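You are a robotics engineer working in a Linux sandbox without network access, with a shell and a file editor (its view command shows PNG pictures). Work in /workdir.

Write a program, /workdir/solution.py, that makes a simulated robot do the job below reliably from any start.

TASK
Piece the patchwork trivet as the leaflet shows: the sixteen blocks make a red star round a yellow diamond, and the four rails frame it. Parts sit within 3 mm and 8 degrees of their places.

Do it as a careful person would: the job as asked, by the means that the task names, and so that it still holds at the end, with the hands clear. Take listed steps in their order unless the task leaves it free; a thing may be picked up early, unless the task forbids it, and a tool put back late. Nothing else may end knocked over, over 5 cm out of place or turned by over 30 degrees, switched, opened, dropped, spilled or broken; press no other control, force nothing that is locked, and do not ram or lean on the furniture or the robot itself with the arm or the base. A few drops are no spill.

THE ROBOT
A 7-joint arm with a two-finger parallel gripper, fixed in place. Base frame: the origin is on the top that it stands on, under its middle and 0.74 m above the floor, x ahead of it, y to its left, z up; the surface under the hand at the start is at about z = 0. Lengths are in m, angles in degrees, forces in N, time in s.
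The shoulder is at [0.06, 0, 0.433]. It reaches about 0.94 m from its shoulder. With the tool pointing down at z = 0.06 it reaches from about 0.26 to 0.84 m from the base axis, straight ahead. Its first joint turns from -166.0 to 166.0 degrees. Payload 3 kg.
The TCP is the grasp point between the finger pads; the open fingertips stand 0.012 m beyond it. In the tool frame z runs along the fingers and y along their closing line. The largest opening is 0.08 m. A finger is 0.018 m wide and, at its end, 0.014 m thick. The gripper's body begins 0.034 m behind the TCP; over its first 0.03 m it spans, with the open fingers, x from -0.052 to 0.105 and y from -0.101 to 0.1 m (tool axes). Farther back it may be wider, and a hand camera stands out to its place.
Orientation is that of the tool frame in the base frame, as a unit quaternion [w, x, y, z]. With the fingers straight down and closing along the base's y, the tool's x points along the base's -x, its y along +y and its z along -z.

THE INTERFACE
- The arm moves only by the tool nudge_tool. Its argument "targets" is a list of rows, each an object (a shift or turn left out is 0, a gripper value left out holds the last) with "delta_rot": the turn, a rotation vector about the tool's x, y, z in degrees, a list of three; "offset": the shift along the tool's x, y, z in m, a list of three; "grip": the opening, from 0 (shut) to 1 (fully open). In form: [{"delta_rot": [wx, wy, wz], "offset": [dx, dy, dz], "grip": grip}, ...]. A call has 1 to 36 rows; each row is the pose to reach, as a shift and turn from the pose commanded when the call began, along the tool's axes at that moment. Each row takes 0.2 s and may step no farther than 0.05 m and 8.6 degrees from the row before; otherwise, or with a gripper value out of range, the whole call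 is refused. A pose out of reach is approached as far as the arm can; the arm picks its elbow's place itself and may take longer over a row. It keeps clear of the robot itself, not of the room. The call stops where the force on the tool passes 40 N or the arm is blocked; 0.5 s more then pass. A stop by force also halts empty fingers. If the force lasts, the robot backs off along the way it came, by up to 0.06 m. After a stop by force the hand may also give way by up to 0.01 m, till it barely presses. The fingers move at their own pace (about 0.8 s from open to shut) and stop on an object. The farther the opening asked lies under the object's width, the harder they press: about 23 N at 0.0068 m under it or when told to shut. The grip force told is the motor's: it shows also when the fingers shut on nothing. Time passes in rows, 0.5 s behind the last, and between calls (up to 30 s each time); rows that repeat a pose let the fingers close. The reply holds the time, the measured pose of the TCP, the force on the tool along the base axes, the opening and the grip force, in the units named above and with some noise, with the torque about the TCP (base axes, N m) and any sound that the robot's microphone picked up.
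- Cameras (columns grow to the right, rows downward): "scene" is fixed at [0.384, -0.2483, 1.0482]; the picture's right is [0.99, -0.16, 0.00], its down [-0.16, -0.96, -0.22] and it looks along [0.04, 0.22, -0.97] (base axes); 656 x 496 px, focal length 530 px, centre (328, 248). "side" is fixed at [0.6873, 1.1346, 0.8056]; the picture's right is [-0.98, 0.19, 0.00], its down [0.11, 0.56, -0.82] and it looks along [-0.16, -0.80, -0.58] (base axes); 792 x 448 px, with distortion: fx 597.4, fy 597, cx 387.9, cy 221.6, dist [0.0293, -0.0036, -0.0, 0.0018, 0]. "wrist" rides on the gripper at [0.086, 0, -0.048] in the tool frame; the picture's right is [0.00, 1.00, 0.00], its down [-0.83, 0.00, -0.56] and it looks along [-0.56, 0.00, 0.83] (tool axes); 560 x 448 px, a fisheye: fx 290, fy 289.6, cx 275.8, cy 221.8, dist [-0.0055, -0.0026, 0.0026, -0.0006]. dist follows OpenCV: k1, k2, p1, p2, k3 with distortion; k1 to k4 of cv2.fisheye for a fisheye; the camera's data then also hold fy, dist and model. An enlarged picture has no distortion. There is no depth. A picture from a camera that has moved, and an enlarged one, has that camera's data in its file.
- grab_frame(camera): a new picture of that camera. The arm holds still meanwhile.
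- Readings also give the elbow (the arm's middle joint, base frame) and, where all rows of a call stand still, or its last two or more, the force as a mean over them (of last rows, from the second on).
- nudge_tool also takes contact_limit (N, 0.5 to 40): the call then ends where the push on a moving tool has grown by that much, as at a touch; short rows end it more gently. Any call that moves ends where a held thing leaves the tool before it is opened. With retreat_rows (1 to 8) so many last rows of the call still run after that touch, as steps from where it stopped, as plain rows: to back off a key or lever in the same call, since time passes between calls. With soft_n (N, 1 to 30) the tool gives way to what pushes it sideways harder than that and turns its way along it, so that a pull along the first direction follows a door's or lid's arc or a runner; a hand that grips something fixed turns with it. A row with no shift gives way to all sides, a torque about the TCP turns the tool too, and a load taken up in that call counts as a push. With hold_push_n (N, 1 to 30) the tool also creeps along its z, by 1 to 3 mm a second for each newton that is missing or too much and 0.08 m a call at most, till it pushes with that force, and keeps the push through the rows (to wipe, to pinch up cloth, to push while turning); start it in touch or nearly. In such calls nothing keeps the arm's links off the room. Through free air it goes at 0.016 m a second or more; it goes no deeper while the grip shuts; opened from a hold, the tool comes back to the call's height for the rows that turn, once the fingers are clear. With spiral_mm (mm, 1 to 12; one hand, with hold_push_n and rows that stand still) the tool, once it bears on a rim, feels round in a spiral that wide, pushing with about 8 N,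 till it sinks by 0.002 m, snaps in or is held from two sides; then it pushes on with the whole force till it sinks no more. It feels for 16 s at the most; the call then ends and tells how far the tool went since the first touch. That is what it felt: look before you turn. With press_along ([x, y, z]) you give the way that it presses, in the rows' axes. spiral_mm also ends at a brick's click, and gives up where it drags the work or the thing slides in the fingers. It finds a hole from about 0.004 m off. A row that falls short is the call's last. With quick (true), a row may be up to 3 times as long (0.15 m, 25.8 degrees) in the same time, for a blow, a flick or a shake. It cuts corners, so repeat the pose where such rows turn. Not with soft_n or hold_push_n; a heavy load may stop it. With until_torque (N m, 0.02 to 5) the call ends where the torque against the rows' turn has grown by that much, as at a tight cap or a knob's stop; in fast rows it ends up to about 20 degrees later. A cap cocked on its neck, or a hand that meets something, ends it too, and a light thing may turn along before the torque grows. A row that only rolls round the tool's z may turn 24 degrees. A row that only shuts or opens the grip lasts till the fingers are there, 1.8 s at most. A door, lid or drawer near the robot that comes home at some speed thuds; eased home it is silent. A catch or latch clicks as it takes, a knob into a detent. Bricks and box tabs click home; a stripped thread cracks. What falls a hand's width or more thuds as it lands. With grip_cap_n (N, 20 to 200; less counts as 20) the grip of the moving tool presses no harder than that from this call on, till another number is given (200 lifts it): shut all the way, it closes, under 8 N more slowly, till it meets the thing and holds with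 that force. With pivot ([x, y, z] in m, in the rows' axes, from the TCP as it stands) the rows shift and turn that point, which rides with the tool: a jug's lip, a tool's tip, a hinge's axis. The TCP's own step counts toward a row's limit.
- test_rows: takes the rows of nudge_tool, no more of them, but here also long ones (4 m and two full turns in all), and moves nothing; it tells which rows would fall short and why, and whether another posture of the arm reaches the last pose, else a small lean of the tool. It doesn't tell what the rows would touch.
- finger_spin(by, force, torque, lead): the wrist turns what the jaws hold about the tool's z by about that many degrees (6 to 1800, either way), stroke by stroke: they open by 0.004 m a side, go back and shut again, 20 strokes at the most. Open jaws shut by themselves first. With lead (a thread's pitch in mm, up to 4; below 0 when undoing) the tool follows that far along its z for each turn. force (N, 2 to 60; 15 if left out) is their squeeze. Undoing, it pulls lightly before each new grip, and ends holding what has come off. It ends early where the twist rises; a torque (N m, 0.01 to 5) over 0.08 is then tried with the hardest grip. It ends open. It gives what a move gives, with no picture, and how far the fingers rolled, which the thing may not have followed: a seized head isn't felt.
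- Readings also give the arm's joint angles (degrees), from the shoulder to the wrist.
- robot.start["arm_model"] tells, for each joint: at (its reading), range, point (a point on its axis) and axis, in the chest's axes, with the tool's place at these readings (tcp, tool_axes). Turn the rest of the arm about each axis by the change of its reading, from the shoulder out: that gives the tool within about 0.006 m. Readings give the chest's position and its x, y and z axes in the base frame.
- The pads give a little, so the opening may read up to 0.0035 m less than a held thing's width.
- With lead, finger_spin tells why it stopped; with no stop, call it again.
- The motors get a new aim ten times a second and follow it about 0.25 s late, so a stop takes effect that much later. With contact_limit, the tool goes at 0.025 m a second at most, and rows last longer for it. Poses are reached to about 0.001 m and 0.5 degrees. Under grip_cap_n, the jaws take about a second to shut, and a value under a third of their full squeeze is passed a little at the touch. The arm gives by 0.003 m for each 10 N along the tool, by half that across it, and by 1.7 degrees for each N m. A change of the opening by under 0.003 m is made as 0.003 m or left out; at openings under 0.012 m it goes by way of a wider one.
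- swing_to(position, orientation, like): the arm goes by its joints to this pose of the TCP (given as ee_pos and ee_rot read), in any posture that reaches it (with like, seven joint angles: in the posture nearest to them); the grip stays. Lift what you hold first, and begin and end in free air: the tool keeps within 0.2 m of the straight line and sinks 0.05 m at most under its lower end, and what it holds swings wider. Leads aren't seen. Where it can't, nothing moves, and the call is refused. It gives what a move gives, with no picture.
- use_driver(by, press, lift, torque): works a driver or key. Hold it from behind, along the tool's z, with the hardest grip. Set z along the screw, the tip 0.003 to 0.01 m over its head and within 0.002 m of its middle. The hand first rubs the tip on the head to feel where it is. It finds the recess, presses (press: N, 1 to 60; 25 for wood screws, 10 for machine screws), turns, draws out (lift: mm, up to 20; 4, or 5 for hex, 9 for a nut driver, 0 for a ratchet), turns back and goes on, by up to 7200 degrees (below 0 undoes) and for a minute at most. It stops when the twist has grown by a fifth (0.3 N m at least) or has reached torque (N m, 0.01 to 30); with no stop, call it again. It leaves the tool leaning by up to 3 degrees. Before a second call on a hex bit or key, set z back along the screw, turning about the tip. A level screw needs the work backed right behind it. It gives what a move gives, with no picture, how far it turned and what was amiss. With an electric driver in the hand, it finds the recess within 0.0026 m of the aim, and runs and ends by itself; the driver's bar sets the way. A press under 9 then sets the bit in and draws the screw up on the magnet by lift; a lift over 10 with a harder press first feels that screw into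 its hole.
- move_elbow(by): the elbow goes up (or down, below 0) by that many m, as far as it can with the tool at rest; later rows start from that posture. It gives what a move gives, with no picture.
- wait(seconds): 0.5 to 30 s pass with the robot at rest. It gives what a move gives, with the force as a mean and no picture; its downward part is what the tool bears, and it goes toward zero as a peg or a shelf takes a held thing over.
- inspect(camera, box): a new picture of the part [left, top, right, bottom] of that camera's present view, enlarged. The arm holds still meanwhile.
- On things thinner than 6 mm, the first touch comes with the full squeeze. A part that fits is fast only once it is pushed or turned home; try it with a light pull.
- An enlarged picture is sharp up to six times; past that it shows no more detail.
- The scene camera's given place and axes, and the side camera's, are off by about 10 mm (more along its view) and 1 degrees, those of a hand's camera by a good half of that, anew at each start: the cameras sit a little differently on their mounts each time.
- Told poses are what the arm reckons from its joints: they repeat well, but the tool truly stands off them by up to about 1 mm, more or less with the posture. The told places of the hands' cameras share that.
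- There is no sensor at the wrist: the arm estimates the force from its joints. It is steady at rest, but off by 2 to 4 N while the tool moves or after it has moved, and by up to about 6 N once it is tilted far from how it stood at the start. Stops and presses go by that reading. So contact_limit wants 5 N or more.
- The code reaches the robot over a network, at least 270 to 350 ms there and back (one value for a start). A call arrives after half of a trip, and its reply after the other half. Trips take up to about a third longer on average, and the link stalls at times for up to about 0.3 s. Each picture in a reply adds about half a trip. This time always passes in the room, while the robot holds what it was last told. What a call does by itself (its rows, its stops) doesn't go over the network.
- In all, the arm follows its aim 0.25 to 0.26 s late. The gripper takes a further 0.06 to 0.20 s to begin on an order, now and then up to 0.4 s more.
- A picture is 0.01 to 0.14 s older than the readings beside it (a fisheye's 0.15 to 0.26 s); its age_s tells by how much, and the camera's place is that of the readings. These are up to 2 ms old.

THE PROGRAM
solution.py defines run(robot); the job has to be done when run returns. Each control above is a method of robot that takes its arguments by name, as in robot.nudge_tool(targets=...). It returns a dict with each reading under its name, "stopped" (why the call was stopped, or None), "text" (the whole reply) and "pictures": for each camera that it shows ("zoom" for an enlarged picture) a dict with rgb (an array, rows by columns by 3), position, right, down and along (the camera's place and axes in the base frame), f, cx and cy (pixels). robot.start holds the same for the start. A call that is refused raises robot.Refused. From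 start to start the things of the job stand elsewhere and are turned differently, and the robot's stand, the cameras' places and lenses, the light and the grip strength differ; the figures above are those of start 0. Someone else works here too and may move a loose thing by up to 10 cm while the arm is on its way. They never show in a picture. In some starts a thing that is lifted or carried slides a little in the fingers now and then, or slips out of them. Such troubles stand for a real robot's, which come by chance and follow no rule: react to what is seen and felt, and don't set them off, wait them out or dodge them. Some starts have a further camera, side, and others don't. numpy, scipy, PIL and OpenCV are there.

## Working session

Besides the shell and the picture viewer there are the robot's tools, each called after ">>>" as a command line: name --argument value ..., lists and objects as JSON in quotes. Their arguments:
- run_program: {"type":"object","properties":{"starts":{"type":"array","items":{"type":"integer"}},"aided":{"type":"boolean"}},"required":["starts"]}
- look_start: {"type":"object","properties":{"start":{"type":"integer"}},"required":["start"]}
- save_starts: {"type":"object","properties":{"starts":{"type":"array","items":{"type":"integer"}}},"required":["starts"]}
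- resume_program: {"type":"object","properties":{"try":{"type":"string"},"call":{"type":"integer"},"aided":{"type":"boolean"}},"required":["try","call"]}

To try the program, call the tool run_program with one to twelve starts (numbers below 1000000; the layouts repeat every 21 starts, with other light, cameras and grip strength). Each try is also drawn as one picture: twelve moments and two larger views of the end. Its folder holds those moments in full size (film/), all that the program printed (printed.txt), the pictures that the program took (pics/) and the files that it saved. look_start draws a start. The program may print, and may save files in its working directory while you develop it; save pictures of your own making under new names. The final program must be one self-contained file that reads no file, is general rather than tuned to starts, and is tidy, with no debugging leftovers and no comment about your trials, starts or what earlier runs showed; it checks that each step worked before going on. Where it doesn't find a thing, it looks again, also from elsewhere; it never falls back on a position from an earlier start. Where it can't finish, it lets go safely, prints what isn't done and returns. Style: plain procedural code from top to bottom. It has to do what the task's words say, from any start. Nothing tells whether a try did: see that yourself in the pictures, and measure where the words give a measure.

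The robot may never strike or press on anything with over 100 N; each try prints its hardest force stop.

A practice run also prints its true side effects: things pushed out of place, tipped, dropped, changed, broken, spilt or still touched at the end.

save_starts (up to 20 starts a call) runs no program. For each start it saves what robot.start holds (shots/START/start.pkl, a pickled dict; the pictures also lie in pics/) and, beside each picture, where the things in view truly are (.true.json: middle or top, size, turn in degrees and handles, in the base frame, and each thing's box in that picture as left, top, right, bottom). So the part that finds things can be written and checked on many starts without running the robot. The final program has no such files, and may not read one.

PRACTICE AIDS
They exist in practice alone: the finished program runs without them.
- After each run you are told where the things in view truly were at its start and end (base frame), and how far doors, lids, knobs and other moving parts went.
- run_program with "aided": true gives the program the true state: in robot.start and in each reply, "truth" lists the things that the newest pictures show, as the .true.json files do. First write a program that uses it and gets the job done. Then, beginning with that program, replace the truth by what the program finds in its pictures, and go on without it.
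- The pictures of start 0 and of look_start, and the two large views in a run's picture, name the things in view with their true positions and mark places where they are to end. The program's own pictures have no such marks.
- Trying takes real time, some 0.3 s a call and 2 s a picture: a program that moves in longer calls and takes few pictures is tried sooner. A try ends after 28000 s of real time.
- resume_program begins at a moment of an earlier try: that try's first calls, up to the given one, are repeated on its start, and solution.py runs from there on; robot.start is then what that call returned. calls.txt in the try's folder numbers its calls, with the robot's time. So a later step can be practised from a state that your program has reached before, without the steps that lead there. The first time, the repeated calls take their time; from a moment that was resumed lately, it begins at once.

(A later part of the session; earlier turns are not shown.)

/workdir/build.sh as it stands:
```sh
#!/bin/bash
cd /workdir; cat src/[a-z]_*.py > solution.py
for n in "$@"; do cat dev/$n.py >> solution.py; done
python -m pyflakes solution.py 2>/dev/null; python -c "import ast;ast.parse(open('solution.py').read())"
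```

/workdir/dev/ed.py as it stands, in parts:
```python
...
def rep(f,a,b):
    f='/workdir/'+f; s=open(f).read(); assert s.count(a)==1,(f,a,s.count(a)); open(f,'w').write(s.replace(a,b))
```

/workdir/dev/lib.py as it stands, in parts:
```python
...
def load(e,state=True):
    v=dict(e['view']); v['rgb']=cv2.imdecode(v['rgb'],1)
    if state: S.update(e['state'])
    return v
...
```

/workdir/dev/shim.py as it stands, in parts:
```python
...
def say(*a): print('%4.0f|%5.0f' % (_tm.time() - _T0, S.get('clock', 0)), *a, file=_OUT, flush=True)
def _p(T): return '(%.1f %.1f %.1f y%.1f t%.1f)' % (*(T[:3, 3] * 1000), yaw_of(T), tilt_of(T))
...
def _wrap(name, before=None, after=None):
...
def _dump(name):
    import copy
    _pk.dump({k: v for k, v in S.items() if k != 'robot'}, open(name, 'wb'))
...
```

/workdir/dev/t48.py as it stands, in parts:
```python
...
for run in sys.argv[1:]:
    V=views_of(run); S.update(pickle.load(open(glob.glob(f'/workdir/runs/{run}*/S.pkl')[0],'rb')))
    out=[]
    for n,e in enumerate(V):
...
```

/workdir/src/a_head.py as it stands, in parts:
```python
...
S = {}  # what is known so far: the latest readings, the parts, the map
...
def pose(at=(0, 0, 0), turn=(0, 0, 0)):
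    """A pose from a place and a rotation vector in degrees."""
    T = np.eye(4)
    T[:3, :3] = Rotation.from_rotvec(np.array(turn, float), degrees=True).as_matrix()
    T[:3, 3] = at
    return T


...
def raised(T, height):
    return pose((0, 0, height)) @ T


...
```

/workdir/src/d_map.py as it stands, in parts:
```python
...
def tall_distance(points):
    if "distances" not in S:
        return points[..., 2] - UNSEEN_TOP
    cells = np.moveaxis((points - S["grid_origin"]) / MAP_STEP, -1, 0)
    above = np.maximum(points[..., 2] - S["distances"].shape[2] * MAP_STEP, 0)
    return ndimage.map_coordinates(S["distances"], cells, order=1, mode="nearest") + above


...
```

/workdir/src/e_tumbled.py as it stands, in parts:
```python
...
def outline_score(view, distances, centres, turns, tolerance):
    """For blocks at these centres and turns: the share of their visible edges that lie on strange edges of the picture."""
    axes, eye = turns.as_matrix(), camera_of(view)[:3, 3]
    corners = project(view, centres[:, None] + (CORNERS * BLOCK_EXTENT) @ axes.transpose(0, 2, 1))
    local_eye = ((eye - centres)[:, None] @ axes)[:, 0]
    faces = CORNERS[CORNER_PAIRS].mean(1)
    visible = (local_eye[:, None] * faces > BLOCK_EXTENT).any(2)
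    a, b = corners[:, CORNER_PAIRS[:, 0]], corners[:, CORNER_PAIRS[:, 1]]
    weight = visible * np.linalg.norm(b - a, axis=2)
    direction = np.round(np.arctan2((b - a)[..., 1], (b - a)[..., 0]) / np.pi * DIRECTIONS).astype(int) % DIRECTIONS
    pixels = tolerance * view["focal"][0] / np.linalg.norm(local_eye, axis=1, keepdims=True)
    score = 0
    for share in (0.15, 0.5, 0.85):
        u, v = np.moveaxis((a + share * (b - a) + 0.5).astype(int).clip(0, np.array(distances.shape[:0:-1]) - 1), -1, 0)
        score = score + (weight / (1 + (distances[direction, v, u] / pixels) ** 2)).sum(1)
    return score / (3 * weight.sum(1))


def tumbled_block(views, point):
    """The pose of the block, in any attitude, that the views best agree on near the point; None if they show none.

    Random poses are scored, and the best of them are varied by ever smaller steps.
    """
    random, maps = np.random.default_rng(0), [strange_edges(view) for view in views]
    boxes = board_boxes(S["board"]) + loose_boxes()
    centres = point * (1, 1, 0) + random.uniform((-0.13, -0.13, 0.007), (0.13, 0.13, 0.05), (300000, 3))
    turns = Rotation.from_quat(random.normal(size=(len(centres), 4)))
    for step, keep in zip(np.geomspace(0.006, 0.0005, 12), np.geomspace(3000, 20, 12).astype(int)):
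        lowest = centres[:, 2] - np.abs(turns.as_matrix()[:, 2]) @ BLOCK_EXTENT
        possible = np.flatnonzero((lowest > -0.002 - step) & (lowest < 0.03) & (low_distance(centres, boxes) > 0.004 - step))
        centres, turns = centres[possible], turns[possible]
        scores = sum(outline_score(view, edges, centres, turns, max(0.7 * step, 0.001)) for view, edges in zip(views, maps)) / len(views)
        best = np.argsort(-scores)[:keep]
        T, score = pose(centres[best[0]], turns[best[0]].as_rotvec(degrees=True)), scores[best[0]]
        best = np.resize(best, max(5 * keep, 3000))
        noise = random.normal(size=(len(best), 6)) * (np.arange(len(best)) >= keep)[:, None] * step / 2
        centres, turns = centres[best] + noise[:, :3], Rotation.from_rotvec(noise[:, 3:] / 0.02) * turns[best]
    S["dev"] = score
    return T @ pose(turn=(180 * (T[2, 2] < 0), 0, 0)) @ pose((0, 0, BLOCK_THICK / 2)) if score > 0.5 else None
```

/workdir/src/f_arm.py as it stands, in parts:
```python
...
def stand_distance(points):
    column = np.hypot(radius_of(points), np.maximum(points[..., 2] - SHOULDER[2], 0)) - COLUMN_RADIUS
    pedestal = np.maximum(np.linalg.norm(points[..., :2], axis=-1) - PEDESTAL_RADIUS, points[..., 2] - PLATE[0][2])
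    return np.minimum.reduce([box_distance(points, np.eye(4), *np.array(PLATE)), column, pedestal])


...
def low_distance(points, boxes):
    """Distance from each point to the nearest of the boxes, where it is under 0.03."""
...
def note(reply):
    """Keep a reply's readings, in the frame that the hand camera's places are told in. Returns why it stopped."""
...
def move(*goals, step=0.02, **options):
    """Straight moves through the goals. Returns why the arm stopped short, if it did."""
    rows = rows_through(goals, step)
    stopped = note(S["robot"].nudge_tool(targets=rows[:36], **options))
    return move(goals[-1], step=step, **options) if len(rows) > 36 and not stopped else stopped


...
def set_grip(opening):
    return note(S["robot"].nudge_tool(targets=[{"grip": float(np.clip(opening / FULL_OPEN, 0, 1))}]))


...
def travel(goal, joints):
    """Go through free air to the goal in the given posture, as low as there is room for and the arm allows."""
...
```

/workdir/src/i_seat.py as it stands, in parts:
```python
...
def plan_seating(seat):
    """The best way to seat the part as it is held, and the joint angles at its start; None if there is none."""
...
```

```bash
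cd /workdir && cat src/i_seat.py; cat dev/shim.py; cat dev/t58.py; cat dev/e10.py
```

```text
# ---------------------------------------------------------------- room at a seat

def seating_ways(seat, board, grasps):
    """For hand poses in the part's frame: the ways down to where the fingertips just clear the neighbours' tops."""
    ways = []
    for hand in board @ seat["at"] @ grasps:
        depth = board[2, 3] + seat["at"][2, 3] - tip_height(hand)
        ways.append([raised(hand, height) for height in (0.036, 0.022 if seat["kind"] == "rail" else 0.019, depth + 0.0008)])
    return np.array(ways)


def rate_seating(seat, board, grasps):
    load = carry_all(inverse(grasps), part_points(seat["kind"], np.eye(4)))
    return rate_ways(seating_ways(seat, board, grasps), grip_widths(seat["kind"], grasps) + 0.006, load, board=board)


def seating_costs(seat, board):
    """The fine grasps, each with what it costs to seat the part with it."""
    grasps, costs = fine_grasps(seat["kind"])
    costs = costs + rate_seating(seat, board, grasps.reshape(-1, 4, 4))[0].reshape(costs.shape)
    if len(like_turns(seat["kind"])) > 1:
        costs[:] = costs.min(0)
    return grasps.reshape(-1, 4, 4), costs.ravel()


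def plan_slide(shift):
    """The best hand pose for drawing the board along by the two tall pegs at a corner, with its joint angles; or None."""
    pegs = [at for at, size in free_pegs() if size == TALL_PEG]
    hands = [S["board"] @ hand_pose((*(a + b) / 2, TIP + 0.004), np.degrees(np.arctan2(*(a - b)[::-1])) + 90)
             for a, b in itertools.permutations(pegs, 2) if np.linalg.norm(a - b) < 0.05]
    if not hands:
        return None
    ways = np.stack([raised(hands, 0.04), hands], 1)
    awkward, joints = rate_ways(ways, PEG_GRIP + 0.01)
    awkward += rate_ways(pose(shift) @ ways, PEG_GRIP + 0.01, board=pose(shift) @ S["board"])[0]
    best = awkward.argmin()
    return (hands[best], joints[best]) if np.isfinite(awkward[best]) else None


def slide_board(shift, hand, joints):
    set_grip(PEG_GRIP + 0.01)
    travel(raised(hand, 0.04), joints)
    if not board_is_there(look()):
        return find_board_again()
    settle_at(raised(hand, 0.018))
    if not feel(hand, step=0.003) and not set_grip(PEG_GRIP - 0.008) and abs(S["opening"] - PEG_GRIP) < 0.004:
        feel(pose(shift) @ S["hand"], 18, 0.004)
        moved = (S["hand"] - hand)[:3, 3] * (1, 1, 0)
        S.update(board=pose(moved) @ S["board"], slid=S["slid"] + moved)
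    set_grip(PEG_GRIP + 0.01)
    move(raised(S["hand"], 0.04))
    find_board_again()


def make_room(needy):
    """Slide the board a little if that gives the hand more room at these seats, by 45 mm at most in all. Returns whether it did."""
    def awkwardness(seat, board):
        return np.clip(seating_costs(seat, board)[1].min() - 2, 0, 20)

    needy = sorted(needy, key=lambda seat: -awkwardness(seat, S["board"]))
    rim = box_points((-BOARD_HALF, -BOARD_HALF, 0), (BOARD_HALF, BOARD_HALF, 0), 0.01)
    best = sum(awkwardness(seat, S["board"]) for seat in needy) - 1, None
    for length, angle in itertools.product((0.015, 0.025, 0.035, 0.043), range(0, 360, 15)):
        shift = carry(spin(yaw_of(S["board"]) + angle), (length, 0, 0)) - S["slid"]
        board = pose(shift) @ S["board"]
        points = carry(board, rim)
        room = min(low_distance(points, loose_boxes()).min(), tall_distance(points).min() + 0.003, stand_distance(points).min())
        new = np.abs(carry(inverse(S["board as mapped"]), points)[:, :2]).max(1) > BOARD_HALF + 0.02
        cost = 30 * np.linalg.norm(shift) + min((S["heights"][map_cell(points[new])] > MAT_THICK * 0.75).sum() / 4, 3)
        for seat in needy:
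            cost += awkwardness(seat, board) if room > 0.002 and cost < best[0] else np.inf
        if cost < best[0] and (plan := plan_slide(shift)):
            best = cost, (shift, *plan)
    if best[1]:
        slide_board(*best[1])
    return bool(best[1])


def room_at(seat):
    """The grasps with which the seat can be filled and their costs, after sliding the board where that is needed."""
    rails = [other for other in S["seats"] if other["kind"] == "rail" and not other["filled"] and other is not seat]
    while seat.setdefault("slides", 0) < 3:
        if all(seating_costs(other, S["board"])[1].min() < 4 for other in [seat] + rails * (seat["kind"] == "rail")):
            break
        seat["slides"] += 1
        if not make_room([seat] + rails):
            break
    return seating_costs(seat, S["board"])


# ---------------------------------------------------------------- choosing a part

def easiest(parts, grasps, costs, limit):
    """The part that is easiest to take, if any costs less than the limit."""
    best = None
    for part in parts:
        plan = plan_pick(part, grasps, costs)
        if plan and plan["cost"] < limit:
            best, limit = part, plan["cost"] - 0.3
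        if limit < 1:
            break
    return best


def clear_the_way():
    """Move a part that lies on the board, or one by the robot's stand that the growing trivet would wall in."""
    for part in sorted(S["parts"], key=lambda part: radius_of(part["at"][:3, 3])):
        cramped = radius_of(part["at"][:3, 3]) < 0.2 and part.get("tries", 0) < 2
        if cramped:
            part["tries"] = part.get("tries", 0) + 1
            grasps, costs = fine_grasps(part["kind"])
            cramped = not easiest([part], grasps.reshape(-1, 4, 4), costs.ravel(), 3)
        if over_board(part["kind"], part["at"]):
            find_board_again()
            if "eye" in part and is_seated(part):
                forget(part)
                return True
        if (cramped or over_board(part["kind"], part["at"])) and move_out(part):
            return True
    return False


def fetch(seat):
    """Take a part for the seat. One that cannot be taken suitably is first moved to where it can."""
    kind = seat["kind"]
    grasps, costs = room_at(seat)
    if not np.isfinite(costs.min()):
        raise RuntimeError("the hand has no room at the seat")
    if not any_loose(kind):
        search_everywhere(kind)
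    parts = sorted((part for part in S["parts"] if part["kind"] == kind), key=lambda part: apart(part["at"], S["board"]))
    costs = np.where(costs < costs.min() + 2.6, costs - costs.min(), np.inf)
    part = easiest(parts, grasps, costs, 5)
    if part:
        pick(part, grasps, costs)
        return
    parts += [part for part in S["parts"] if part["kind"] in UNNAMED]
    crowd = [other for other in S["parts"] if any(0 < apart(other["at"], part["at"]) < 0.08 for part in parts)]
    if not any(move_out(part) for part in parts + crowd):
        for part in parts:
            forget(part)
        raise RuntimeError("no such part can be reached" if parts else "no such part is to be seen")


# ---------------------------------------------------------------- seating a part

def plan_seating(seat):
    """The best way to seat the part as it is held, and the joint angles at its start; None if there is none."""
    grasps = np.array([spin(turn) @ inverse(S["held"]["at"]) for turn in like_turns(seat["kind"])])
    awkward, joints = rate_seating(seat, S["board"], grasps)
    ways = seating_ways(seat, S["board"], grasps)
    best = (awkward + detour(ways[:, 0], joints)).argmin()
    return (ways[best], joints[best]) if np.isfinite(awkward[best]) else None


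def settle_at(hand):
    """Move to the pose and correct what is left over."""
    for attempt in range(4):
        stopped = move(hand)
        if stopped:
            raise RuntimeError(stopped)
        if apart(S["hand"], hand) < 0.0005 and abs(wrap(yaw_of(S["hand"]) - yaw_of(hand))) < 0.3:
            return


def sink_swaying(height, radius):
    """Let the hand down to this height in small circles, so that a part finds its pegs."""
    shares = np.linspace(0, 1, 36)[1:]
    sway = radius * np.interp(shares, (0, 0.1, 0.75, 0.95), (0, 1, 1, 0)) * np.exp(10j * np.pi * shares)
    drop = (height - S["hand"][2, 3]) * shares
    return move(*(pose(shift) @ S["hand"] for shift in zip(sway.real, sway.imag, drop)), contact_limit=12)


def lower_onto_seat(seat):
    """Carry the part over its seat, measure both from there and let it down. Returns whether it got there."""
    looked, misses = False, 0
    for attempt in range(10):
        plan = plan_seating(seat)
        if plan is None:
            return False
        (hover, low, deepest), joints = plan
        if not nearly_at(hover):
            travel(hover, joints)
            looked = False
        if not looked:
            if not measure_grip():
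                return False
            looked = board_is_there(look())
            if not looked:
                find_board_again()
            continue
        settle_at(low)
        if seat["kind"] == "rail" or misses:
            stopped = sink_swaying(deepest[2, 3], 0.0015)
        else:
            stopped = feel(raised(S["hand"], deepest[2, 3] - S["hand"][2, 3]), 8, 0.003)
        if not holding() or not stopped or S["hand"][2, 3] < deepest[2, 3] + 0.001:
            return True
        move(hover)
        looked, misses = False, misses + 1
        if misses == 3:
            break
    return False


def press_home(seat):
    """Press on the part with the shut fingers; the height of the touch tells whether it is seated.

    One that has caught on its peg or on a neighbour is rubbed round until it drops.
    """
    top = S["level"] + seat["at"][2, 3]
    set_grip(0)
    feel(raised(S["hand"], top + 0.005 - tip_height(S["hand"])), step=0.005)
    height = touch_down(top - 0.005, 9)
    for radius in (0.003, 0.005):
        if height is not None and top + 0.0015 < height < top + 0.009:
            sink_swaying(S["hand"][2, 3] - 0.002, radius)
            move(raised(S["hand"], 0.005))
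            height = touch_down(top - 0.005, 9)
    move(raised(S["hand"], 0.05))
    return height is not None and abs(height - top) < 0.0015


def let_go(seat):
    """Let the part drop home. Returns whether it sits there."""
    set_grip(2 * half_size(seat["kind"])[1] + 0.007)
    S["held"] = None
    move(raised(S["hand"], 0.018))
    return press_home(seat)


def recover():
    """After trouble: get the hand up, and look for a part that it has lost."""
    note(S["robot"].wait(seconds=0.5))
    lost = S["held"] if not holding() else None
    if lost:
        S["held"] = None
    where = S["hand"][:3, 3].copy()
    if room_along([S["joints"], S["joints"]]) < 0 or where[2] < 0.06:
        move(raised(S["hand"], 0.03))
    if lost:
        search_near(where, lost["kind"])


def try_to_fill(seat):
    """One step towards filling the seat. Returns whether its part now sits there."""
    if S["held"]:
        measure_grip()
        set_aside()
    if clear_the_way():
        return False
    fetch(seat)
    if not S["held"]:
        return False
    if not lower_onto_seat(seat):
        set_aside()
        return False
    if let_go(seat):
        return True
    find_board_again()
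    search_near((S["board"] @ seat["at"])[:3, 3], seat["kind"])
    return False


def fill(seat):
    """Bring a part to the seat, trying again after whatever goes wrong."""
    troubles, recovered = 0, True
    for attempt in range(24):
        try:
            if not recovered:
                recovered = True
                recover()
            seat["filled"] = try_to_fill(seat)
        except (RuntimeError, S["robot"].Refused) as trouble:
            print(f"Trouble with a {seat['kind']} part: {trouble}")
            troubles, recovered = troubles + 1, False
        if seat["filled"] or troubles > 5:
            break
    S["shunned"].clear()


# ---------------------------------------------------------------- the job

def shows_part(view, seat):
    at = S["board"] @ seat["at"]
    if seat["kind"] == "rail":
        colour = colour_at(view, at, np.array([(x, 0, 0) for x in np.linspace(-0.06, 0.06, 9)]))
        return colour is not None and ratio(colour, 0, 1) > 0.03
    kind, seen = name_block(view, at)
    return kind == seat["kind"] and np.allclose(seen, at)


def check_trivet():
    """Look the trivet over, and feel where the pictures leave a doubt. A seat that fails counts as empty again."""
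    doubtful, views = [seat for seat in S["seats"] if seat["filled"]], []
    for attempt in range(3):
        view = view_from_above(S["board"][:3, 3], 0.24, 0.16, views)
        if view is None or not board_is_there(view):
            find_board_again()
            continue
        views.append(view)
        doubtful = [seat for seat in doubtful if not shows_part(view, seat)]
        if not doubtful:
            return
    for seat in doubtful:
        above = carry(S["board"] @ seat["at"], (0, 0.005 * (seat["kind"] == "rail"), 0.04))
        if go_to_best([hand_pose(above, yaw_of(S["board"]) + turn) for turn in range(0, 360, 90)], 0):
            seat["filled"] = press_home(seat)


def piece_trivet():
    survey()
    for attempt in range(3):
        for seat in S["seats"]:
            blocks_missing = any(not other["filled"] and other["kind"] != "rail" for other in S["seats"])
            if not seat["filled"] and not (seat["kind"] == "rail" and blocks_missing):
                fill(seat)
        if S["held"] and holding():
            set_aside()
        check_trivet()
        if all(seat["filled"] for seat in S["seats"]):
            return


def withdraw():
    """Put down whatever is still held, and take the hand up."""
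    if S["held"] and holding():
        feel(raised(S["hand"], 0.003 - tip_height(S["hand"])), step=0.004)
        release()
    move(raised(S["hand"], max(0.0, 0.14 - S["hand"][2, 3])))


def run(robot):
    begin(robot)
    try:
        piece_trivet()
    except (RuntimeError, robot.Refused) as trouble:
        print(f"Giving up: {trouble}")
    withdraw()
    missing = [f"{number} ({seat['kind']})" for number, seat in enumerate(S["seats"], 1) if not seat["filled"]]
    print("Not done: no part at seats " + ", ".join(missing) if missing else "The trivet is pieced.")


# ---- development shim
import pickle as _pk, time as _tm, traceback as _tb
np.set_printoptions(precision=1, suppress=True, linewidth=170)
_OUT = open('out.txt', 'w'); _LOG = []; _T0 = _tm.time()
def say(*a): print('%4.0f|%5.0f' % (_tm.time() - _T0, S.get('clock', 0)), *a, file=_OUT, flush=True)
def _p(T): return '(%.1f %.1f %.1f y%.1f t%.1f)' % (*(T[:3, 3] * 1000), yaw_of(T), tilt_of(T))
_note, _look, _travel = note, look, travel
def note(reply):
    r = _note(reply); S['clock'] = reply['clock']; S['force'] = reply['ft_force']
    if r and 'by as much as was asked' not in r: say('STOPPED', r[:200], _p(S['hand']), reply['ft_force'])
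    if reply.get('sound'): say('SOUND', reply['sound'])
    return r
def _state():
    import copy
    return copy.deepcopy({k: S[k] for k in ('mount', 'level', 'seats', 'parts', 'held', 'board', 'calibrated', 'joints', 'hand', 'opening', 'shift') if k in S})
def look(*a):
    v = _look(*a); v['n'] = len(_LOG)
    _LOG.append(None)
    with open('views.pkl', 'ab') as f:
        _pk.dump(dict(view={k: (cv2.imencode('.png', x)[1] if k == 'rgb' else x) for k, x in v.items()}, args=a, state=_state(), by=_tb.extract_stack()[-2].name), f)
    return v
def travel(goal, joints):
    t = _tm.time()
    try: _travel(goal, joints)
    except Exception as e:
        say('travel failed', e, _p(goal), joints.round()); raise
    if np.abs(S['joints'] - joints).max() > 15: say('posture differs', joints.round(), S['joints'].round())
def _wrap(name, before=None, after=None):
    f = globals()[name]
    def g(*a, **k):
        if before: say(name, before(*a, **k))
        try: r = f(*a, **k)
        except Exception as e:
            say(name, 'raised', repr(e)[:300]); raise
        if after: say(name, '->', after(r, *a, **k))
        return r
    globals()[name] = g
def _g(T): return '(%.1f %.1f %.1f r%s)' % (*(T[:3, 3] * 1000), rotation_of(pose(turn=(180, 0, 0)) @ T).round(1))
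def _parts(): return ' '.join(p['kind'][:2] + '(%.0f %.0f %.0f)' % tuple(p['at'][:3, 3] * 1000) for p in S['parts'])
def _dump(name):
    import copy
    _pk.dump({k: v for k, v in S.items() if k != 'robot'}, open(name, 'wb'))
_wrap('survey', None, lambda r: (_dump('S.pkl'), _p(S['board']), '%.4f' % S['level'], len(S['parts']), _parts())[1:])
_wrap('fill', lambda s: ('=========', [x is s for x in S['seats']].index(True), s['kind']))
_wrap('pick', lambda p, *a: (p['kind'], _p(p['at'])), lambda r, *a: (r, round(S['opening'], 4), _p(S['hand']), S['held'] and _g(S['held']['at'])))
_wrap('look_at_part', None, lambda r, p: (r, 'v%d' % (len(_LOG) - 1), _p(p['at']), '%.2f' % p['doubt']))
_wrap('measure_grip', lambda: _g(S['held']['at']), lambda r: (bool(r), 'v%d' % (len(_LOG) - 1), _g(S['held']['at'])))
_wrap('close_on', None, lambda r, p, plan: (r, _p(p['at'])))
_wrap('turn_over', lambda: '')
_wrap('move_out', lambda p: (p['kind'], _p(p['at'])))
_wrap('board_is_there', None, lambda r, v: (r, 'v%d' % v['n'], _p(S['board'])))
_wrap('lower_onto_seat', None, lambda r, s: (r, _p(S['hand']), S['held'] and _p(inverse(S['board'] @ s['at']) @ S['hand'] @ S['held']['at'])))
_wrap('touch_down', None, lambda r, *a: r and round(r * 1000, 1))
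_wrap('let_go', None, lambda r, s: (r, 'v%d' % (len(_LOG) - 1)) if not r or s['kind']=='rail' else r)
_wrap('swing')
_wrap('sink_swaying', lambda h, r: (round(h * 1000, 1), r), lambda r, *a: (r and 'MISS', _p(S['hand']), S['force']))
_wrap('solve_mount', None, lambda r, *a: (len(a[0]), round(r[2] * 1000, 2)))
_feel = feel
def feel(goal, *a, **k):
    r = _feel(goal, *a, **k)
    if r and _tb.extract_stack()[-2].name in ('lower_onto_seat', 'slide_board'): say('MISS', _p(goal), _p(S['hand']), S['force'])
    return r
_wrap('check_trivet', None, lambda r: ('v%d' % (len(_LOG) - 1), [int(s['filled']) for s in S['seats']]))
_wrap('set_aside', lambda *a: _p(S['hand']), lambda r, *a: (_p(S['hand']), S['parts'][-1]['kind'], _p(S['parts'][-1]['at'])))
_wrap('make_room', lambda s: [round(seating_costs(x, S['board'])[1].min(), 1) for x in s], lambda r, *a: _p(S['board']))
_wrap('slide_board', lambda s, h, j: (s * 1000, _p(h)))
_wrap('search_near', lambda p, *k: (k, np.array(p) * 1000), lambda r, p, *a: ('v%d' % (len(_LOG) - 1), [q['kind'] + _p(q['at']) for q in S['parts'] if apart(q['at'], pose(p)) < .13 and 'eye' in q][::-1][:3]))
_wrap('search_everywhere', lambda k: k, lambda r, *a: _parts())
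_wrap('find_board_again', lambda: '', lambda r: _p(S['board']))
_wrap('recover', lambda: _p(S['hand']))
_wrap('fetch')
_run = run
def run(robot):
    try: _run(robot)
    except Exception:
        say(_tb.format_exc()); raise
    finally:
        _dump('Send.pkl')
    say('END')
exec(open('/workdir/dev/lib.py').read())
# tumbled-block search on logged views: RUN:n,n,n[:half]
ims=[]
for arg in sys.argv[1:]:
    run,ns,*h=arg.split(':'); V=views_of(run); ns=[int(n) for n in ns.split(',')]
    views=[load(V[n]) for n in ns[::-1]][::-1]; pt=np.array(V[ns[0]]['args'][0]); t=time.time()
    T=tumbled_block(views,pt); s=S['dev']; T=np.eye(4) if T is None else T; print(arg,_p(T),round(s,2),'%.1fs'%(time.time()-t))
    for v in views[:3]:
        im=v['rgb'].copy(); im[strange_edges(v).min(0)==0]=(0,0,255); wire(im,v,*box_of('cream',T))
        c=project(v,T[:3,3]).astype(int); x0,y0=np.clip(c-130,0,300); ims.append(cv2.resize(im[y0:y0+260,x0:x0+260],None,fx=1.3,fy=1.3))
    ims+= [ims[-1]*0]*(3-len(views[:3]))
show(ims,3)

def run(robot):
    S.update(_pk.load(open('/workdir/runs/017_start25/S.pkl', 'rb')), robot=robot)
    f = open('/workdir/runs/017_start25/views.pkl', 'rb')
    for i in range(110): e = _pk.load(f)
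    S.update(e['state']); note(robot.start)
    seat = S['seats'][19]
    for mode, dx, dy, yaw in [(m, *d) for d in ((0,0,0), (1.2,0,0), (-1.2,0,0), (0,-1.2,0), (0,1.2,0), (0,0,.7), (0,0,-.7), (2,0,0), (-2,0,0), (0,2,0)) for m in (1, 0)]:
        for k in range(6):
            if not S['held'] or not holding():
                if S['held']: recover()
                fetch(seat); continue
            (hover, low, deepest), joints = plan_seating(seat)
            travel(hover, joints) if not nearly_at(hover) else move(hover)
            if not measure_grip() or tilt_of(S['held']['at']) > 4:
                set_aside(); continue
            board_is_there(look()); break
        (hover, low, deepest), joints = plan_seating(seat)
        at = S['board'] @ seat['at']; err = at @ pose((dx / 1e3, dy / 1e3, 0), (0, 0, yaw)) @ inverse(at)
        settle_at(err @ low); p0 = _p(inverse(at) @ S['hand'] @ S['held']['at']); g0 = S['held']['at'].copy()
        stopped = sink_swaying(deepest[2, 3]) if mode else feel(raised(S["hand"], deepest[2, 3] - S["hand"][2, 3]), 8, 0.003)
        p1 = _p(inverse(at) @ S['hand'] @ S['held']['at']); F = S['force']
        move(raised(S['hand'], 0.028), step=.006)
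        if holding(): measure_grip()
        print('sway' if mode else 'plain', (dx, dy, yaw), p0, '->', p1, bool(stopped), F, 'pitch change %.1f' % tilt_of(S['held']['at'] @ inverse(g0)))
```

```bash
cd /workdir && cat dev/lib.py; ls runs; grep -l "search_near" runs/*/out.txt | tail -20; grep -h "search_near" runs/02*/out.txt | cut -c1-200 | head -60
```

```text
import pickle,time,sys,json,glob
sys.path.insert(0,'/workdir')
exec(''.join(open(f).read() for f in sorted(glob.glob('/workdir/src/[a-z]_*.py'))))
np.set_printoptions(precision=1,suppress=True,linewidth=200)
def _p(T): return '(%.1f %.1f %.1f y%.1f t%.1f)' % (*(T[:3, 3] * 1000), yaw_of(T), tilt_of(T))
def views_of(run):
    out=[]
    with open(glob.glob(f'/workdir/runs/{run}*/views.pkl')[0],'rb') as f:
        while True:
            try: e=pickle.load(f)
            except EOFError: return out
            out.append(e)
def load(e,state=True):
    v=dict(e['view']); v['rgb']=cv2.imdecode(v['rgb'],1)
    if state: S.update(e['state'])
    return v
def start(st):
    class R:
        start=pickle.load(open(f'/workdir/shots/{st%21}/start.pkl','rb'))
        Refused=KeyError
    begin(R)
def truth(st):
    T={}
    for f in glob.glob(f'/workdir/shots/{st%21}/pics/*.true.json'):
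        for t in json.load(open(f))['things']: T[tuple(t['centre'])]=t
    return list(T.values())
def dots(im,v,P,c=(0,255,0),r=1):
    for u in project(v,P):
        if np.abs(u).max()<5000: cv2.circle(im,(int(round(u[0]*8)),int(round(u[1]*8))),r*6,c,-1,cv2.LINE_AA,3)
def wire(im,v,T,low,high,c=(0,255,0)):
    P=box_points(low,high,.002); P=P[(np.isclose(P,low)|np.isclose(P,high)).sum(1)>1]
    dots(im,v,carry(T,P),c)
def show(ims,cols=3,name='a'):
    h=max(i.shape[0] for i in ims); w=max(i.shape[1] for i in ims)
    ims=[np.pad(i,((0,h-i.shape[0]),(0,w-i.shape[1]),(0,0))) for i in ims]+[np.zeros((h,w,3),np.uint8)]*(-len(ims)%cols)
    cv2.imwrite(f'/workdir/tmp/{name}.png',np.vstack([np.hstack(ims[i:i+cols]) for i in range(0,len(ims),cols)])[...,::-1])
003_start0
004_start16
005_start0
006_start0
007_start14
007_start20
007_start4
007_start7
008_start0
009_start0
010_start0
011_start0
012_start0
013_start0
014_start0
015_start0
015_start7
016_start0
016_start7
017_start25
017_start28
018_start28
019_start25
020_start41
020_start49
021_start23
021_start26
021_start32
021_start41
022_start26
023_start29
023_start35
023_start40
023_start46
023_start47
runs/014_start0/out.txt
runs/015_start0/out.txt
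runs/015_start7/out.txt
runs/016_start0/out.txt
runs/016_start7/out.txt
runs/017_start25/out.txt
runs/020_start49/out.txt
runs/021_start23/out.txt
runs/021_start26/out.txt
runs/021_start32/out.txt
runs/021_start41/out.txt
runs/023_start29/out.txt
runs/023_start35/out.txt
runs/023_start40/out.txt
runs/023_start46/out.txt
runs/023_start47/out.txt
  90|   96 search_near (('blue',), array([174.9, -41.1,  22.4]))
  95|  103 search_near -> ('v21', ['blue(175.0 -41.2 22.0 y-138.5 t0.0)', 'blue(227.0 -121.1 22.0 y141.2 t0.0)'])
 847|  844 search_near (('rail',), array([ 144.3, -271.6,   22.9]))
 850|  847 search_near -> ('v88', ['rail(144.0 -270.7 22.0 y-41.9 t0.0)', 'rail(179.0 -230.8 19.5 y-41.6 t0.0)'])
 447|  498 search_near (('blue',), array([ 226.6, -129.6,   23.3]))
 450|  503 search_near -> ('v55', ['blue(225.3 -127.8 22.0 y-54.1 t4.6)'])
 694|  764 search_near (('cream',), array([299.7, -23.9,  72.4]))
 701|  774 search_near -> ('v80', ['cream(284.4 -19.2 23.4 y58.6 t13.1)'])
 740|  807 search_near (('cream',), array([380.2, 141.7,  70.9]))
 743|  809 search_near -> ('v84', ['blank(368.4 200.3 14.0 y17.2 t0.0)'])
 807|  868 search_near (('red', 'blue', 'cream'), array([350.1, 375.8,  10.9]))
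 810|  870 search_near -> ('v86', ['cream(348.7 374.0 17.3 y60.1 t0.0)'])
 349|  402 search_near (('red',), array([ 34.4, 429.8,  16.3]))
 352|  406 search_near -> ('v47', ['red(113.0 481.1 16.0 y-135.4 t3.1)'])
 687|  771 search_near (('red',), array([425.4, 515.3,  19.5]))
 690|  776 search_near -> ('v79', ['red(425.0 514.9 22.0 y-179.2 t0.0)', 'cream(350.3 600.8 21.1 y88.5 t0.0)'])
 741|  824 search_near (('red',), array([153.1, 619.2,  20.9]))
 743|  827 search_near -> ('v84', ['red(153.1 619.0 21.9 y76.9 t11.5)'])
 747|  831 search_near (('red',), array([153.1, 619. ,  21.9]))
 750|  834 search_near -> ('v86', ['red(153.0 619.2 21.8 y75.9 t14.8)'])
 755|  838 search_near (('red',), array([153. , 619.2,  21.8]))
 758|  841 search_near -> ('v88', ['red(153.2 619.0 21.6 y76.9 t13.6)'])
 417|  472 search_near (('blue',), array([450. , 297.8,  73.6]))
 419|  474 search_near -> ('v54', ['blue(458.9 299.7 22.0 y38.0 t0.0)'])
 345|  391 search_near (('red',), array([352.2, 363. ,  69.7]))
 347|  392 search_near -> ('v47', ['red(351.5 365.7 38.9 y-26.0 t0.0)'])
 822|  881 search_near (('rail',), array([308.4, 100.1,  78.8]))
 827|  886 search_near -> ('v91', ['rail(301.3 90.1 22.0 y-9.1 t0.0)', 'rail(281.1 9.3 22.7 y180.0 t0.0)'])
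 893|  935 search_near (('rail',), array([281.1,   9.3,  22.7]))
 897|  941 search_near -> ('v96', ['rail(280.9 9.1 22.0 y179.8 t0.0)', 'rail(281.3 -41.7 22.6 y-179.9 t0.0)'])
 966| 1005 search_near (('rail',), array([281.7, -42. ,  72.8]))
 969| 1008 search_near -> ('v101', ['rail(281.7 -45.8 22.0 y-2.3 t0.0)'])
 975| 1016 search_near (('rail',), array([281.7, -45.8,  22. ]))
 979| 1022 search_near -> ('v103', ['rail(281.9 -45.9 22.0 y-2.2 t0.0)'])
1065| 1091 search_near (('rail',), array([281.9, -45.9,  22. ]))
1069| 1097 search_near -> ('v110', ['rail(281.7 -46.0 22.0 y-2.3 t0.0)'])
 536|  488 search_near (('blue',), array([302.1, -83.7,  21.9]))
 552|  506 search_near -> ('v57', ['blue(272.2 -84.8 22.5 y132.6 t0.0)', 'rail(280.1 -156.7 21.2 y-46.0 t0.0)'])
 571|  518 search_near (('blue',), array([ 248.5, -109.6,   82.2]))
 575|  522 search_near -> ('v55', ['blue(239.9 -116.9 22.0 y138.0 t0.0)', 'rail(208.7 -203.0 21.8 y-44.5 t0.0)'])
 809|  746 search_near (('cream',), array([640.1, 186. ,  79.8]))
 812|  748 search_near -> ('v72', ['cream(651.5 202.9 22.0 y17.4 t0.0)'])
 970|  872 search_near (('cream',), array([306. , -21.9,  68.6]))
 986|  890 search_near -> ('v99', [])
1036|  926 search_near (('cream',), array([403. , -22. ,  11.3]))
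1054|  950 search_near -> ('v118', [])
1054|  950 search_near (('cream',), array([ 184.8, -205. ,    0. ]))
1076|  977 search_near -> ('v121', ['rail(173.0 -239.5 22.0 y-44.6 t0.0)'])
1076|  977 search_near (('cream',), array([279.8, -96.3,   0. ]))
1098| 1004 search_near -> ('v124', ['rail(209.0 -203.7 22.0 y-44.6 t0.0)'])
1098| 1004 search_near (('cream',), array([  65.6, -239.9,    0. ]))
1118| 1028 search_near -> ('v127', ['rail(173.0 -239.5 22.0 y-44.6 t0.0)', 'rail(101.3 -312.8 21.9 y-44.6 t0.0)'])
1118| 1028 search_near (('cream',), array([275.1, 106.5,   0. ]))
1124| 1035 search_near -> ('v128', ['cream(299.1 -17.5 21.8 y25.3 t4.4)'])
1142| 1053 search_near (('cream',), array([299.1, -17.5,  21.8]))
1166| 1083 search_near -> ('v133', [])
1228| 1118 search_near (('cream',), array([402.9, -22. ,  11.3]))
1246| 1138 search_near -> ('v151', ['cream(302.4 -7.3 36.0 y28.3 t9.6)'])
1257| 1149 search_near (('cream',), array([302.4,  -7.3,  36. ]))
1285| 1181 search_near -> ('v156', ['cream(294.2 -6.8 21.4 y26.1 t3.7)'])
```

```bash
cd /workdir && python dev/t58.py 023_start35:97,98,99 023_start35:119,120,121 023_start35:125,126,127 023_start29:55,56,57
```

```text
023_start35:97,98,99 (296.8 -10.6 32.5 y-64.2 t24.9) 0.68 2.5s
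023_start35:119,120,121 (87.5 -118.2 29.0 y-137.0 t42.1) 0.51 2.4s
023_start35:125,126,127 (29.8 -313.5 29.3 y-49.9 t80.1) 0.59 2.3s
023_start29:55,56,57 (304.1 -111.3 37.9 y-26.3 t59.2) 0.56 2.4s
```

View /workdir/tmp/a.png

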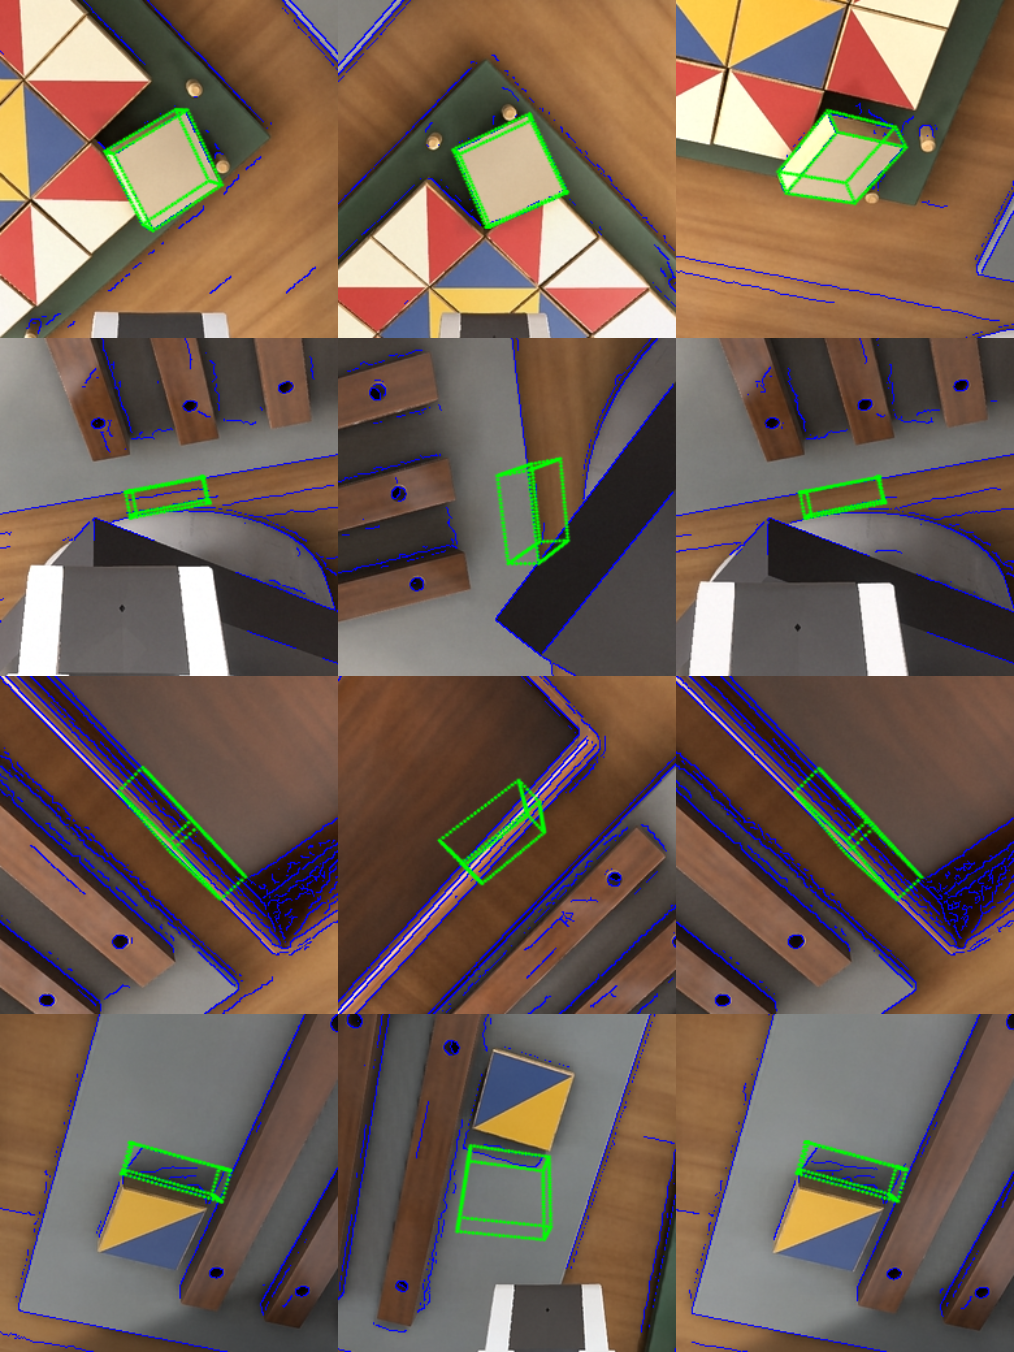

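```bash
cd /workdir && cat dev/ed.py; python - <<'E'
exec(open('/workdir/dev/ed.py').read())
rep('e_tumbled','weight = visible * np.linalg.norm(b - a, axis=2)','weight = visible * np.linalg.norm(b - a, axis=2) ** 0.5')
rep('e_tumbled','''scores = sum(outline_score(view, edges, centres, turns, max(0.7 * step, 0.001)) for view, edges in zip(views, maps)) / len(views)''',
'''scores = np.prod([outline_score(view, edges, centres, turns, max(0.7 * step, 0.001)) for view, edges in zip(views, maps)], 0)''')
rep('e_tumbled','scores[best[0]]\n','scores[best[0]] ** (1 / len(views))\n')
E
python dev/t58.py 023_start35:97,98,99 023_start35:116,117,118 023_start35:131,132,133 023_start35:149,150,151 023_start35:119,120,121 023_start35:125,126,127 023_start35:122,123,124 023_start29:55,56,57 021_start32:108,109,110
```

```text
def sub(f,a,b,new):
    f='/workdir/'+f; s=open(f).read(); i=s.index(a); j=s.index(b,i) if b else len(s); open(f,'w').write(s[:i]+new+s[j:])
def rep(f,a,b):
    f='/workdir/'+f; s=open(f).read(); assert s.count(a)==1,(f,a,s.count(a)); open(f,'w').write(s.replace(a,b))
023_start35:97,98,99 (296.8 -10.6 32.5 y-64.2 t24.9) 0.68 2.5s
023_start35:116,117,118 (296.8 -10.9 32.7 y-63.2 t25.1) 0.73 2.5s
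023_start35:131,132,133 (297.5 -10.8 33.6 y-155.3 t24.7) 0.65 2.4sTraceback (most recent call last):
  File "<stdin>", line 2, in <module>
  File "<string>", line 4, in rep
FileNotFoundError: [Errno 2] No such file or directory: '/workdir/e_tumbled'
Traceback (most recent call last):
  File "/workdir/dev/t58.py", line 6, in <module>
    views=[load(V[n]) for n in ns[::-1]][::-1]; pt=np.array(V[ns[0]]['args'][0]); t=time.time()
                                                            ~~~~~~~~~~~~~~~~^^^
IndexError: tuple index out of range
```

```bash
cd /workdir && python - <<'E'
exec(open('/workdir/dev/ed.py').read())
f='src/e_tumbled.py'
rep(f,'weight = visible * np.linalg.norm(b - a, axis=2)','weight = visible * np.linalg.norm(b - a, axis=2) ** 0.5')
rep(f,'''scores = sum(outline_score(view, edges, centres, turns, max(0.7 * step, 0.001)) for view, edges in zip(views, maps)) / len(views)''',
'''scores = np.prod([outline_score(view, edges, centres, turns, max(0.7 * step, 0.001)) for view, edges in zip(views, maps)], 0)''')
rep(f,'scores[best[0]]\n','scores[best[0]] ** (1 / len(views))\n')
rep('dev/t58.py',"T=tumbled_block(views,pt); s=S['dev']; T=np.eye(4) if T is None else T;","T=tumbled_block(views,pt); s=S['dev']; T=pose(pt) if T is None else T;")
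E
python dev/t58.py 023_start35:97,98,99 023_start35:116,117,118 023_start35:131,132,133 023_start35:154,155,156 023_start35:119,120,121 023_start35:125,126,127 023_start35:122,123,124 023_start29:55,56,57 021_start32:108,109,110
```

```text
023_start35:97,98,99 (297.0 -10.5 33.3 y-64.3 t24.8) 0.67 2.4s
023_start35:116,117,118 (297.4 -11.4 34.9 y25.8 t26.2) 0.71 2.4s
023_start35:131,132,133 (297.2 -10.3 33.6 y26.6 t24.3) 0.62 2.4s
023_start35:154,155,156 (297.0 -10.1 33.7 y117.1 t24.5) 0.66 2.4s
023_start35:119,120,121 (184.8 -205.0 11.3 y0.0 t0.0) 0.45 2.3s
023_start35:125,126,127 (-33.7 -298.7 26.4 y46.1 t59.8) 0.56 2.4s
023_start35:122,123,124 (297.3 -10.7 33.5 y-64.0 t25.5) 0.5 2.4s
023_start29:55,56,57 (302.1 -83.7 11.2 y0.0 t0.0) 0.44 2.4sTraceback (most recent call last):
  File "/workdir/dev/t58.py", line 6, in <module>
    views=[load(V[n]) for n in ns[::-1]][::-1]; pt=np.array(V[ns[0]]['args'][0]); t=time.time()
                ~^^^
IndexError: list index out of range
```

```bash
cd /workdir && python - <<'E'
exec(open('/workdir/dev/ed.py').read())
f='src/e_tumbled.py'
rep(f,'''        possible = np.flatnonzero((lowest > -0.002 - step) & (lowest < 0.03) & (low_distance(centres, boxes) > 0.004 - step))
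''','''        room = np.minimum.reduce([low_distance(centres, boxes), tall_distance(centres) - 0.008, stand_distance(centres)])
        possible = np.flatnonzero((lowest > -0.002 - step) & (lowest < 0.03) & (room > 0.004 - step))
''')
rep(f,'score > 0.5 else','score > 0.55 else')
rep('dev/t58.py',"    views=[load","    S.update(pickle.load(open(glob.glob(f'/workdir/runs/{run}*/S.pkl')[0],'rb')))\n    views=[load")
E
python dev/t58.py 023_start35:97,98,99  023_start35:131,132,133  023_start35:119,120,121 023_start35:125,126,127 023_start35:122,123,124 023_start29:55,56,57 023_start47:108,109,110
```

```text
023_start35:97,98,99 (297.0 -10.5 33.3 y-64.3 t24.8) 0.67 2.5s
023_start35:131,132,133 (297.2 -10.3 33.6 y26.6 t24.3) 0.62 2.4s
023_start35:119,120,121 (184.8 -205.0 11.3 y0.0 t0.0) 0.43 2.6s
023_start35:125,126,127 (65.6 -239.9 11.3 y0.0 t0.0) 0.5 2.3s
023_start35:122,123,124 (279.8 -96.3 11.3 y0.0 t0.0) 0.5 2.5s
023_start29:55,56,57 (302.1 -83.7 11.2 y0.0 t0.0) 0.44 2.5sTraceback (most recent call last):
  File "/workdir/dev/t58.py", line 7, in <module>
    views=[load(V[n]) for n in ns[::-1]][::-1]; pt=np.array(V[ns[0]]['args'][0]); t=time.time()
                ~^^^
IndexError: list index out of range
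```

```bash
cd /workdir && grep -n "=====" runs/023_start40/out.txt | head -22; ls runs/023_start40; sed -n '/fill .*, 8, /,/fill .*, 9, /p' runs/023_start40/out.txt | cut -c1-200; tail -3 runs/023_start40/calls.txt | cut -c1-200
```

```text
9: 104|   78 fill ('=========', 0, 'cream')
27: 178|  152 fill ('=========', 1, 'red')
38: 209|  181 fill ('=========', 2, 'red')
49: 250|  219 fill ('=========', 3, 'cream')
60: 287|  253 fill ('=========', 4, 'red')
71: 328|  289 fill ('=========', 5, 'blue')
82: 367|  325 fill ('=========', 6, 'blue')
94: 403|  361 fill ('=========', 7, 'red')
105: 440|  396 fill ('=========', 8, 'red')
116: 483|  433 fill ('=========', 9, 'blue')
127: 526|  473 fill ('=========', 10, 'blue')
139: 571|  516 fill ('=========', 11, 'red')
150: 610|  554 fill ('=========', 12, 'cream')
161: 644|  587 fill ('=========', 13, 'red')
172: 686|  624 fill ('=========', 14, 'red')
192: 773|  691 fill ('=========', 15, 'cream')
203: 817|  732 fill ('=========', 16, 'rail')
217: 889|  780 fill ('=========', 17, 'rail')
230: 963|  827 fill ('=========', 18, 'rail')
246:1037|  878 fill ('=========', 19, 'rail')
S.pkl
Send.pkl
calls.txt
film
film.png
out.txt
pics
printed.txt
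solution.py
views.pkl
 440|  396 fill ('=========', 8, 'red')
 440|  396 pick ('red', '(687.1 57.9 21.1 y57.8 t0.0)')
 447|  402 look_at_part -> (True, 'v49', '(685.2 56.9 25.1 y59.5 t1.4)', '0.13')
 457|  413 close_on -> (True, '(686.3 58.4 22.8 y59.5 t0.0)')
 460|  415 pick -> (True, 0.0439, '(684.9 56.5 86.3 y-120.6 t0.1)', '(0.3 0.0 6.9 r[  -0.    0. -180.])')
 464|  419 measure_grip (0.3 0.0 6.9 r[  -0.    0. -180.])
 465|  419 measure_grip -> (True, 'v50', '(0.1 -0.2 6.9 r[   0.7   -0.1 -179.8])')
 467|  419 board_is_there -> (True, 'v51', '(394.9 -55.9 11.5 y-138.7 t0.0)')
 472|  424 lower_onto_seat -> (True, '(431.4 6.4 38.5 y-49.0 t0.5)', '(-0.4 0.3 6.0 y-0.2 t0.3)')
 481|  432 touch_down -> 25.6
 483|  433 let_go -> True
 483|  433 fill ('=========', 9, 'blue')
596 940.3 s swing_to
597 940.6 s inspect
598 941.9 s nudge_tool
```

```bash
cd /workdir && awk '$2>392 && $2<399' runs/023_start40/calls.txt; cat > dev/e12.py <<'E'

_wrap('tumbled_block', None, lambda r, *a: (r is not None and _p(r), round(S['dev'], 2)))
_los = lower_onto_seat
_rng = np.random.default_rng(SEED := 1)
def lower_onto_seat(seat):
    if seat.get('dropped'): return _los(seat)
    plan = plan_seating(seat)
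    if plan is None: return False
    seat['dropped'] = True
    (hover, low, deepest), joints = plan
    travel(hover, joints)
    move(pose((*_rng.uniform(-0.02, 0.02, 2), 0.008)) @ hover @ pose(turn=(0, _rng.uniform(-15, 15), _rng.uniform(-25, 25))))
    say('DROP', _p(S['hand'])); set_grip(0.06); move(raised(S['hand'], .02)); set_grip(0)
    raise RuntimeError('dropped on purpose')
def survey():
    robot = S['robot']
    S.update(_pk.load(open('/workdir/runs/023_start40/S.pkl', 'rb')), robot=robot)
    f = open('/workdir/runs/023_start40/views.pkl', 'rb')
    for i in range(50): e = _pk.load(f)
    S.update(e['state']); note(robot.start); _dump('S.pkl')
def begin(robot): S['robot'] = robot
E
./build.sh shim e12
```

```text
256 392.3 s nudge_tool
257 394.4 s nudge_tool
258 395.8 s nudge_tool
259 398.2 s swing_to
```

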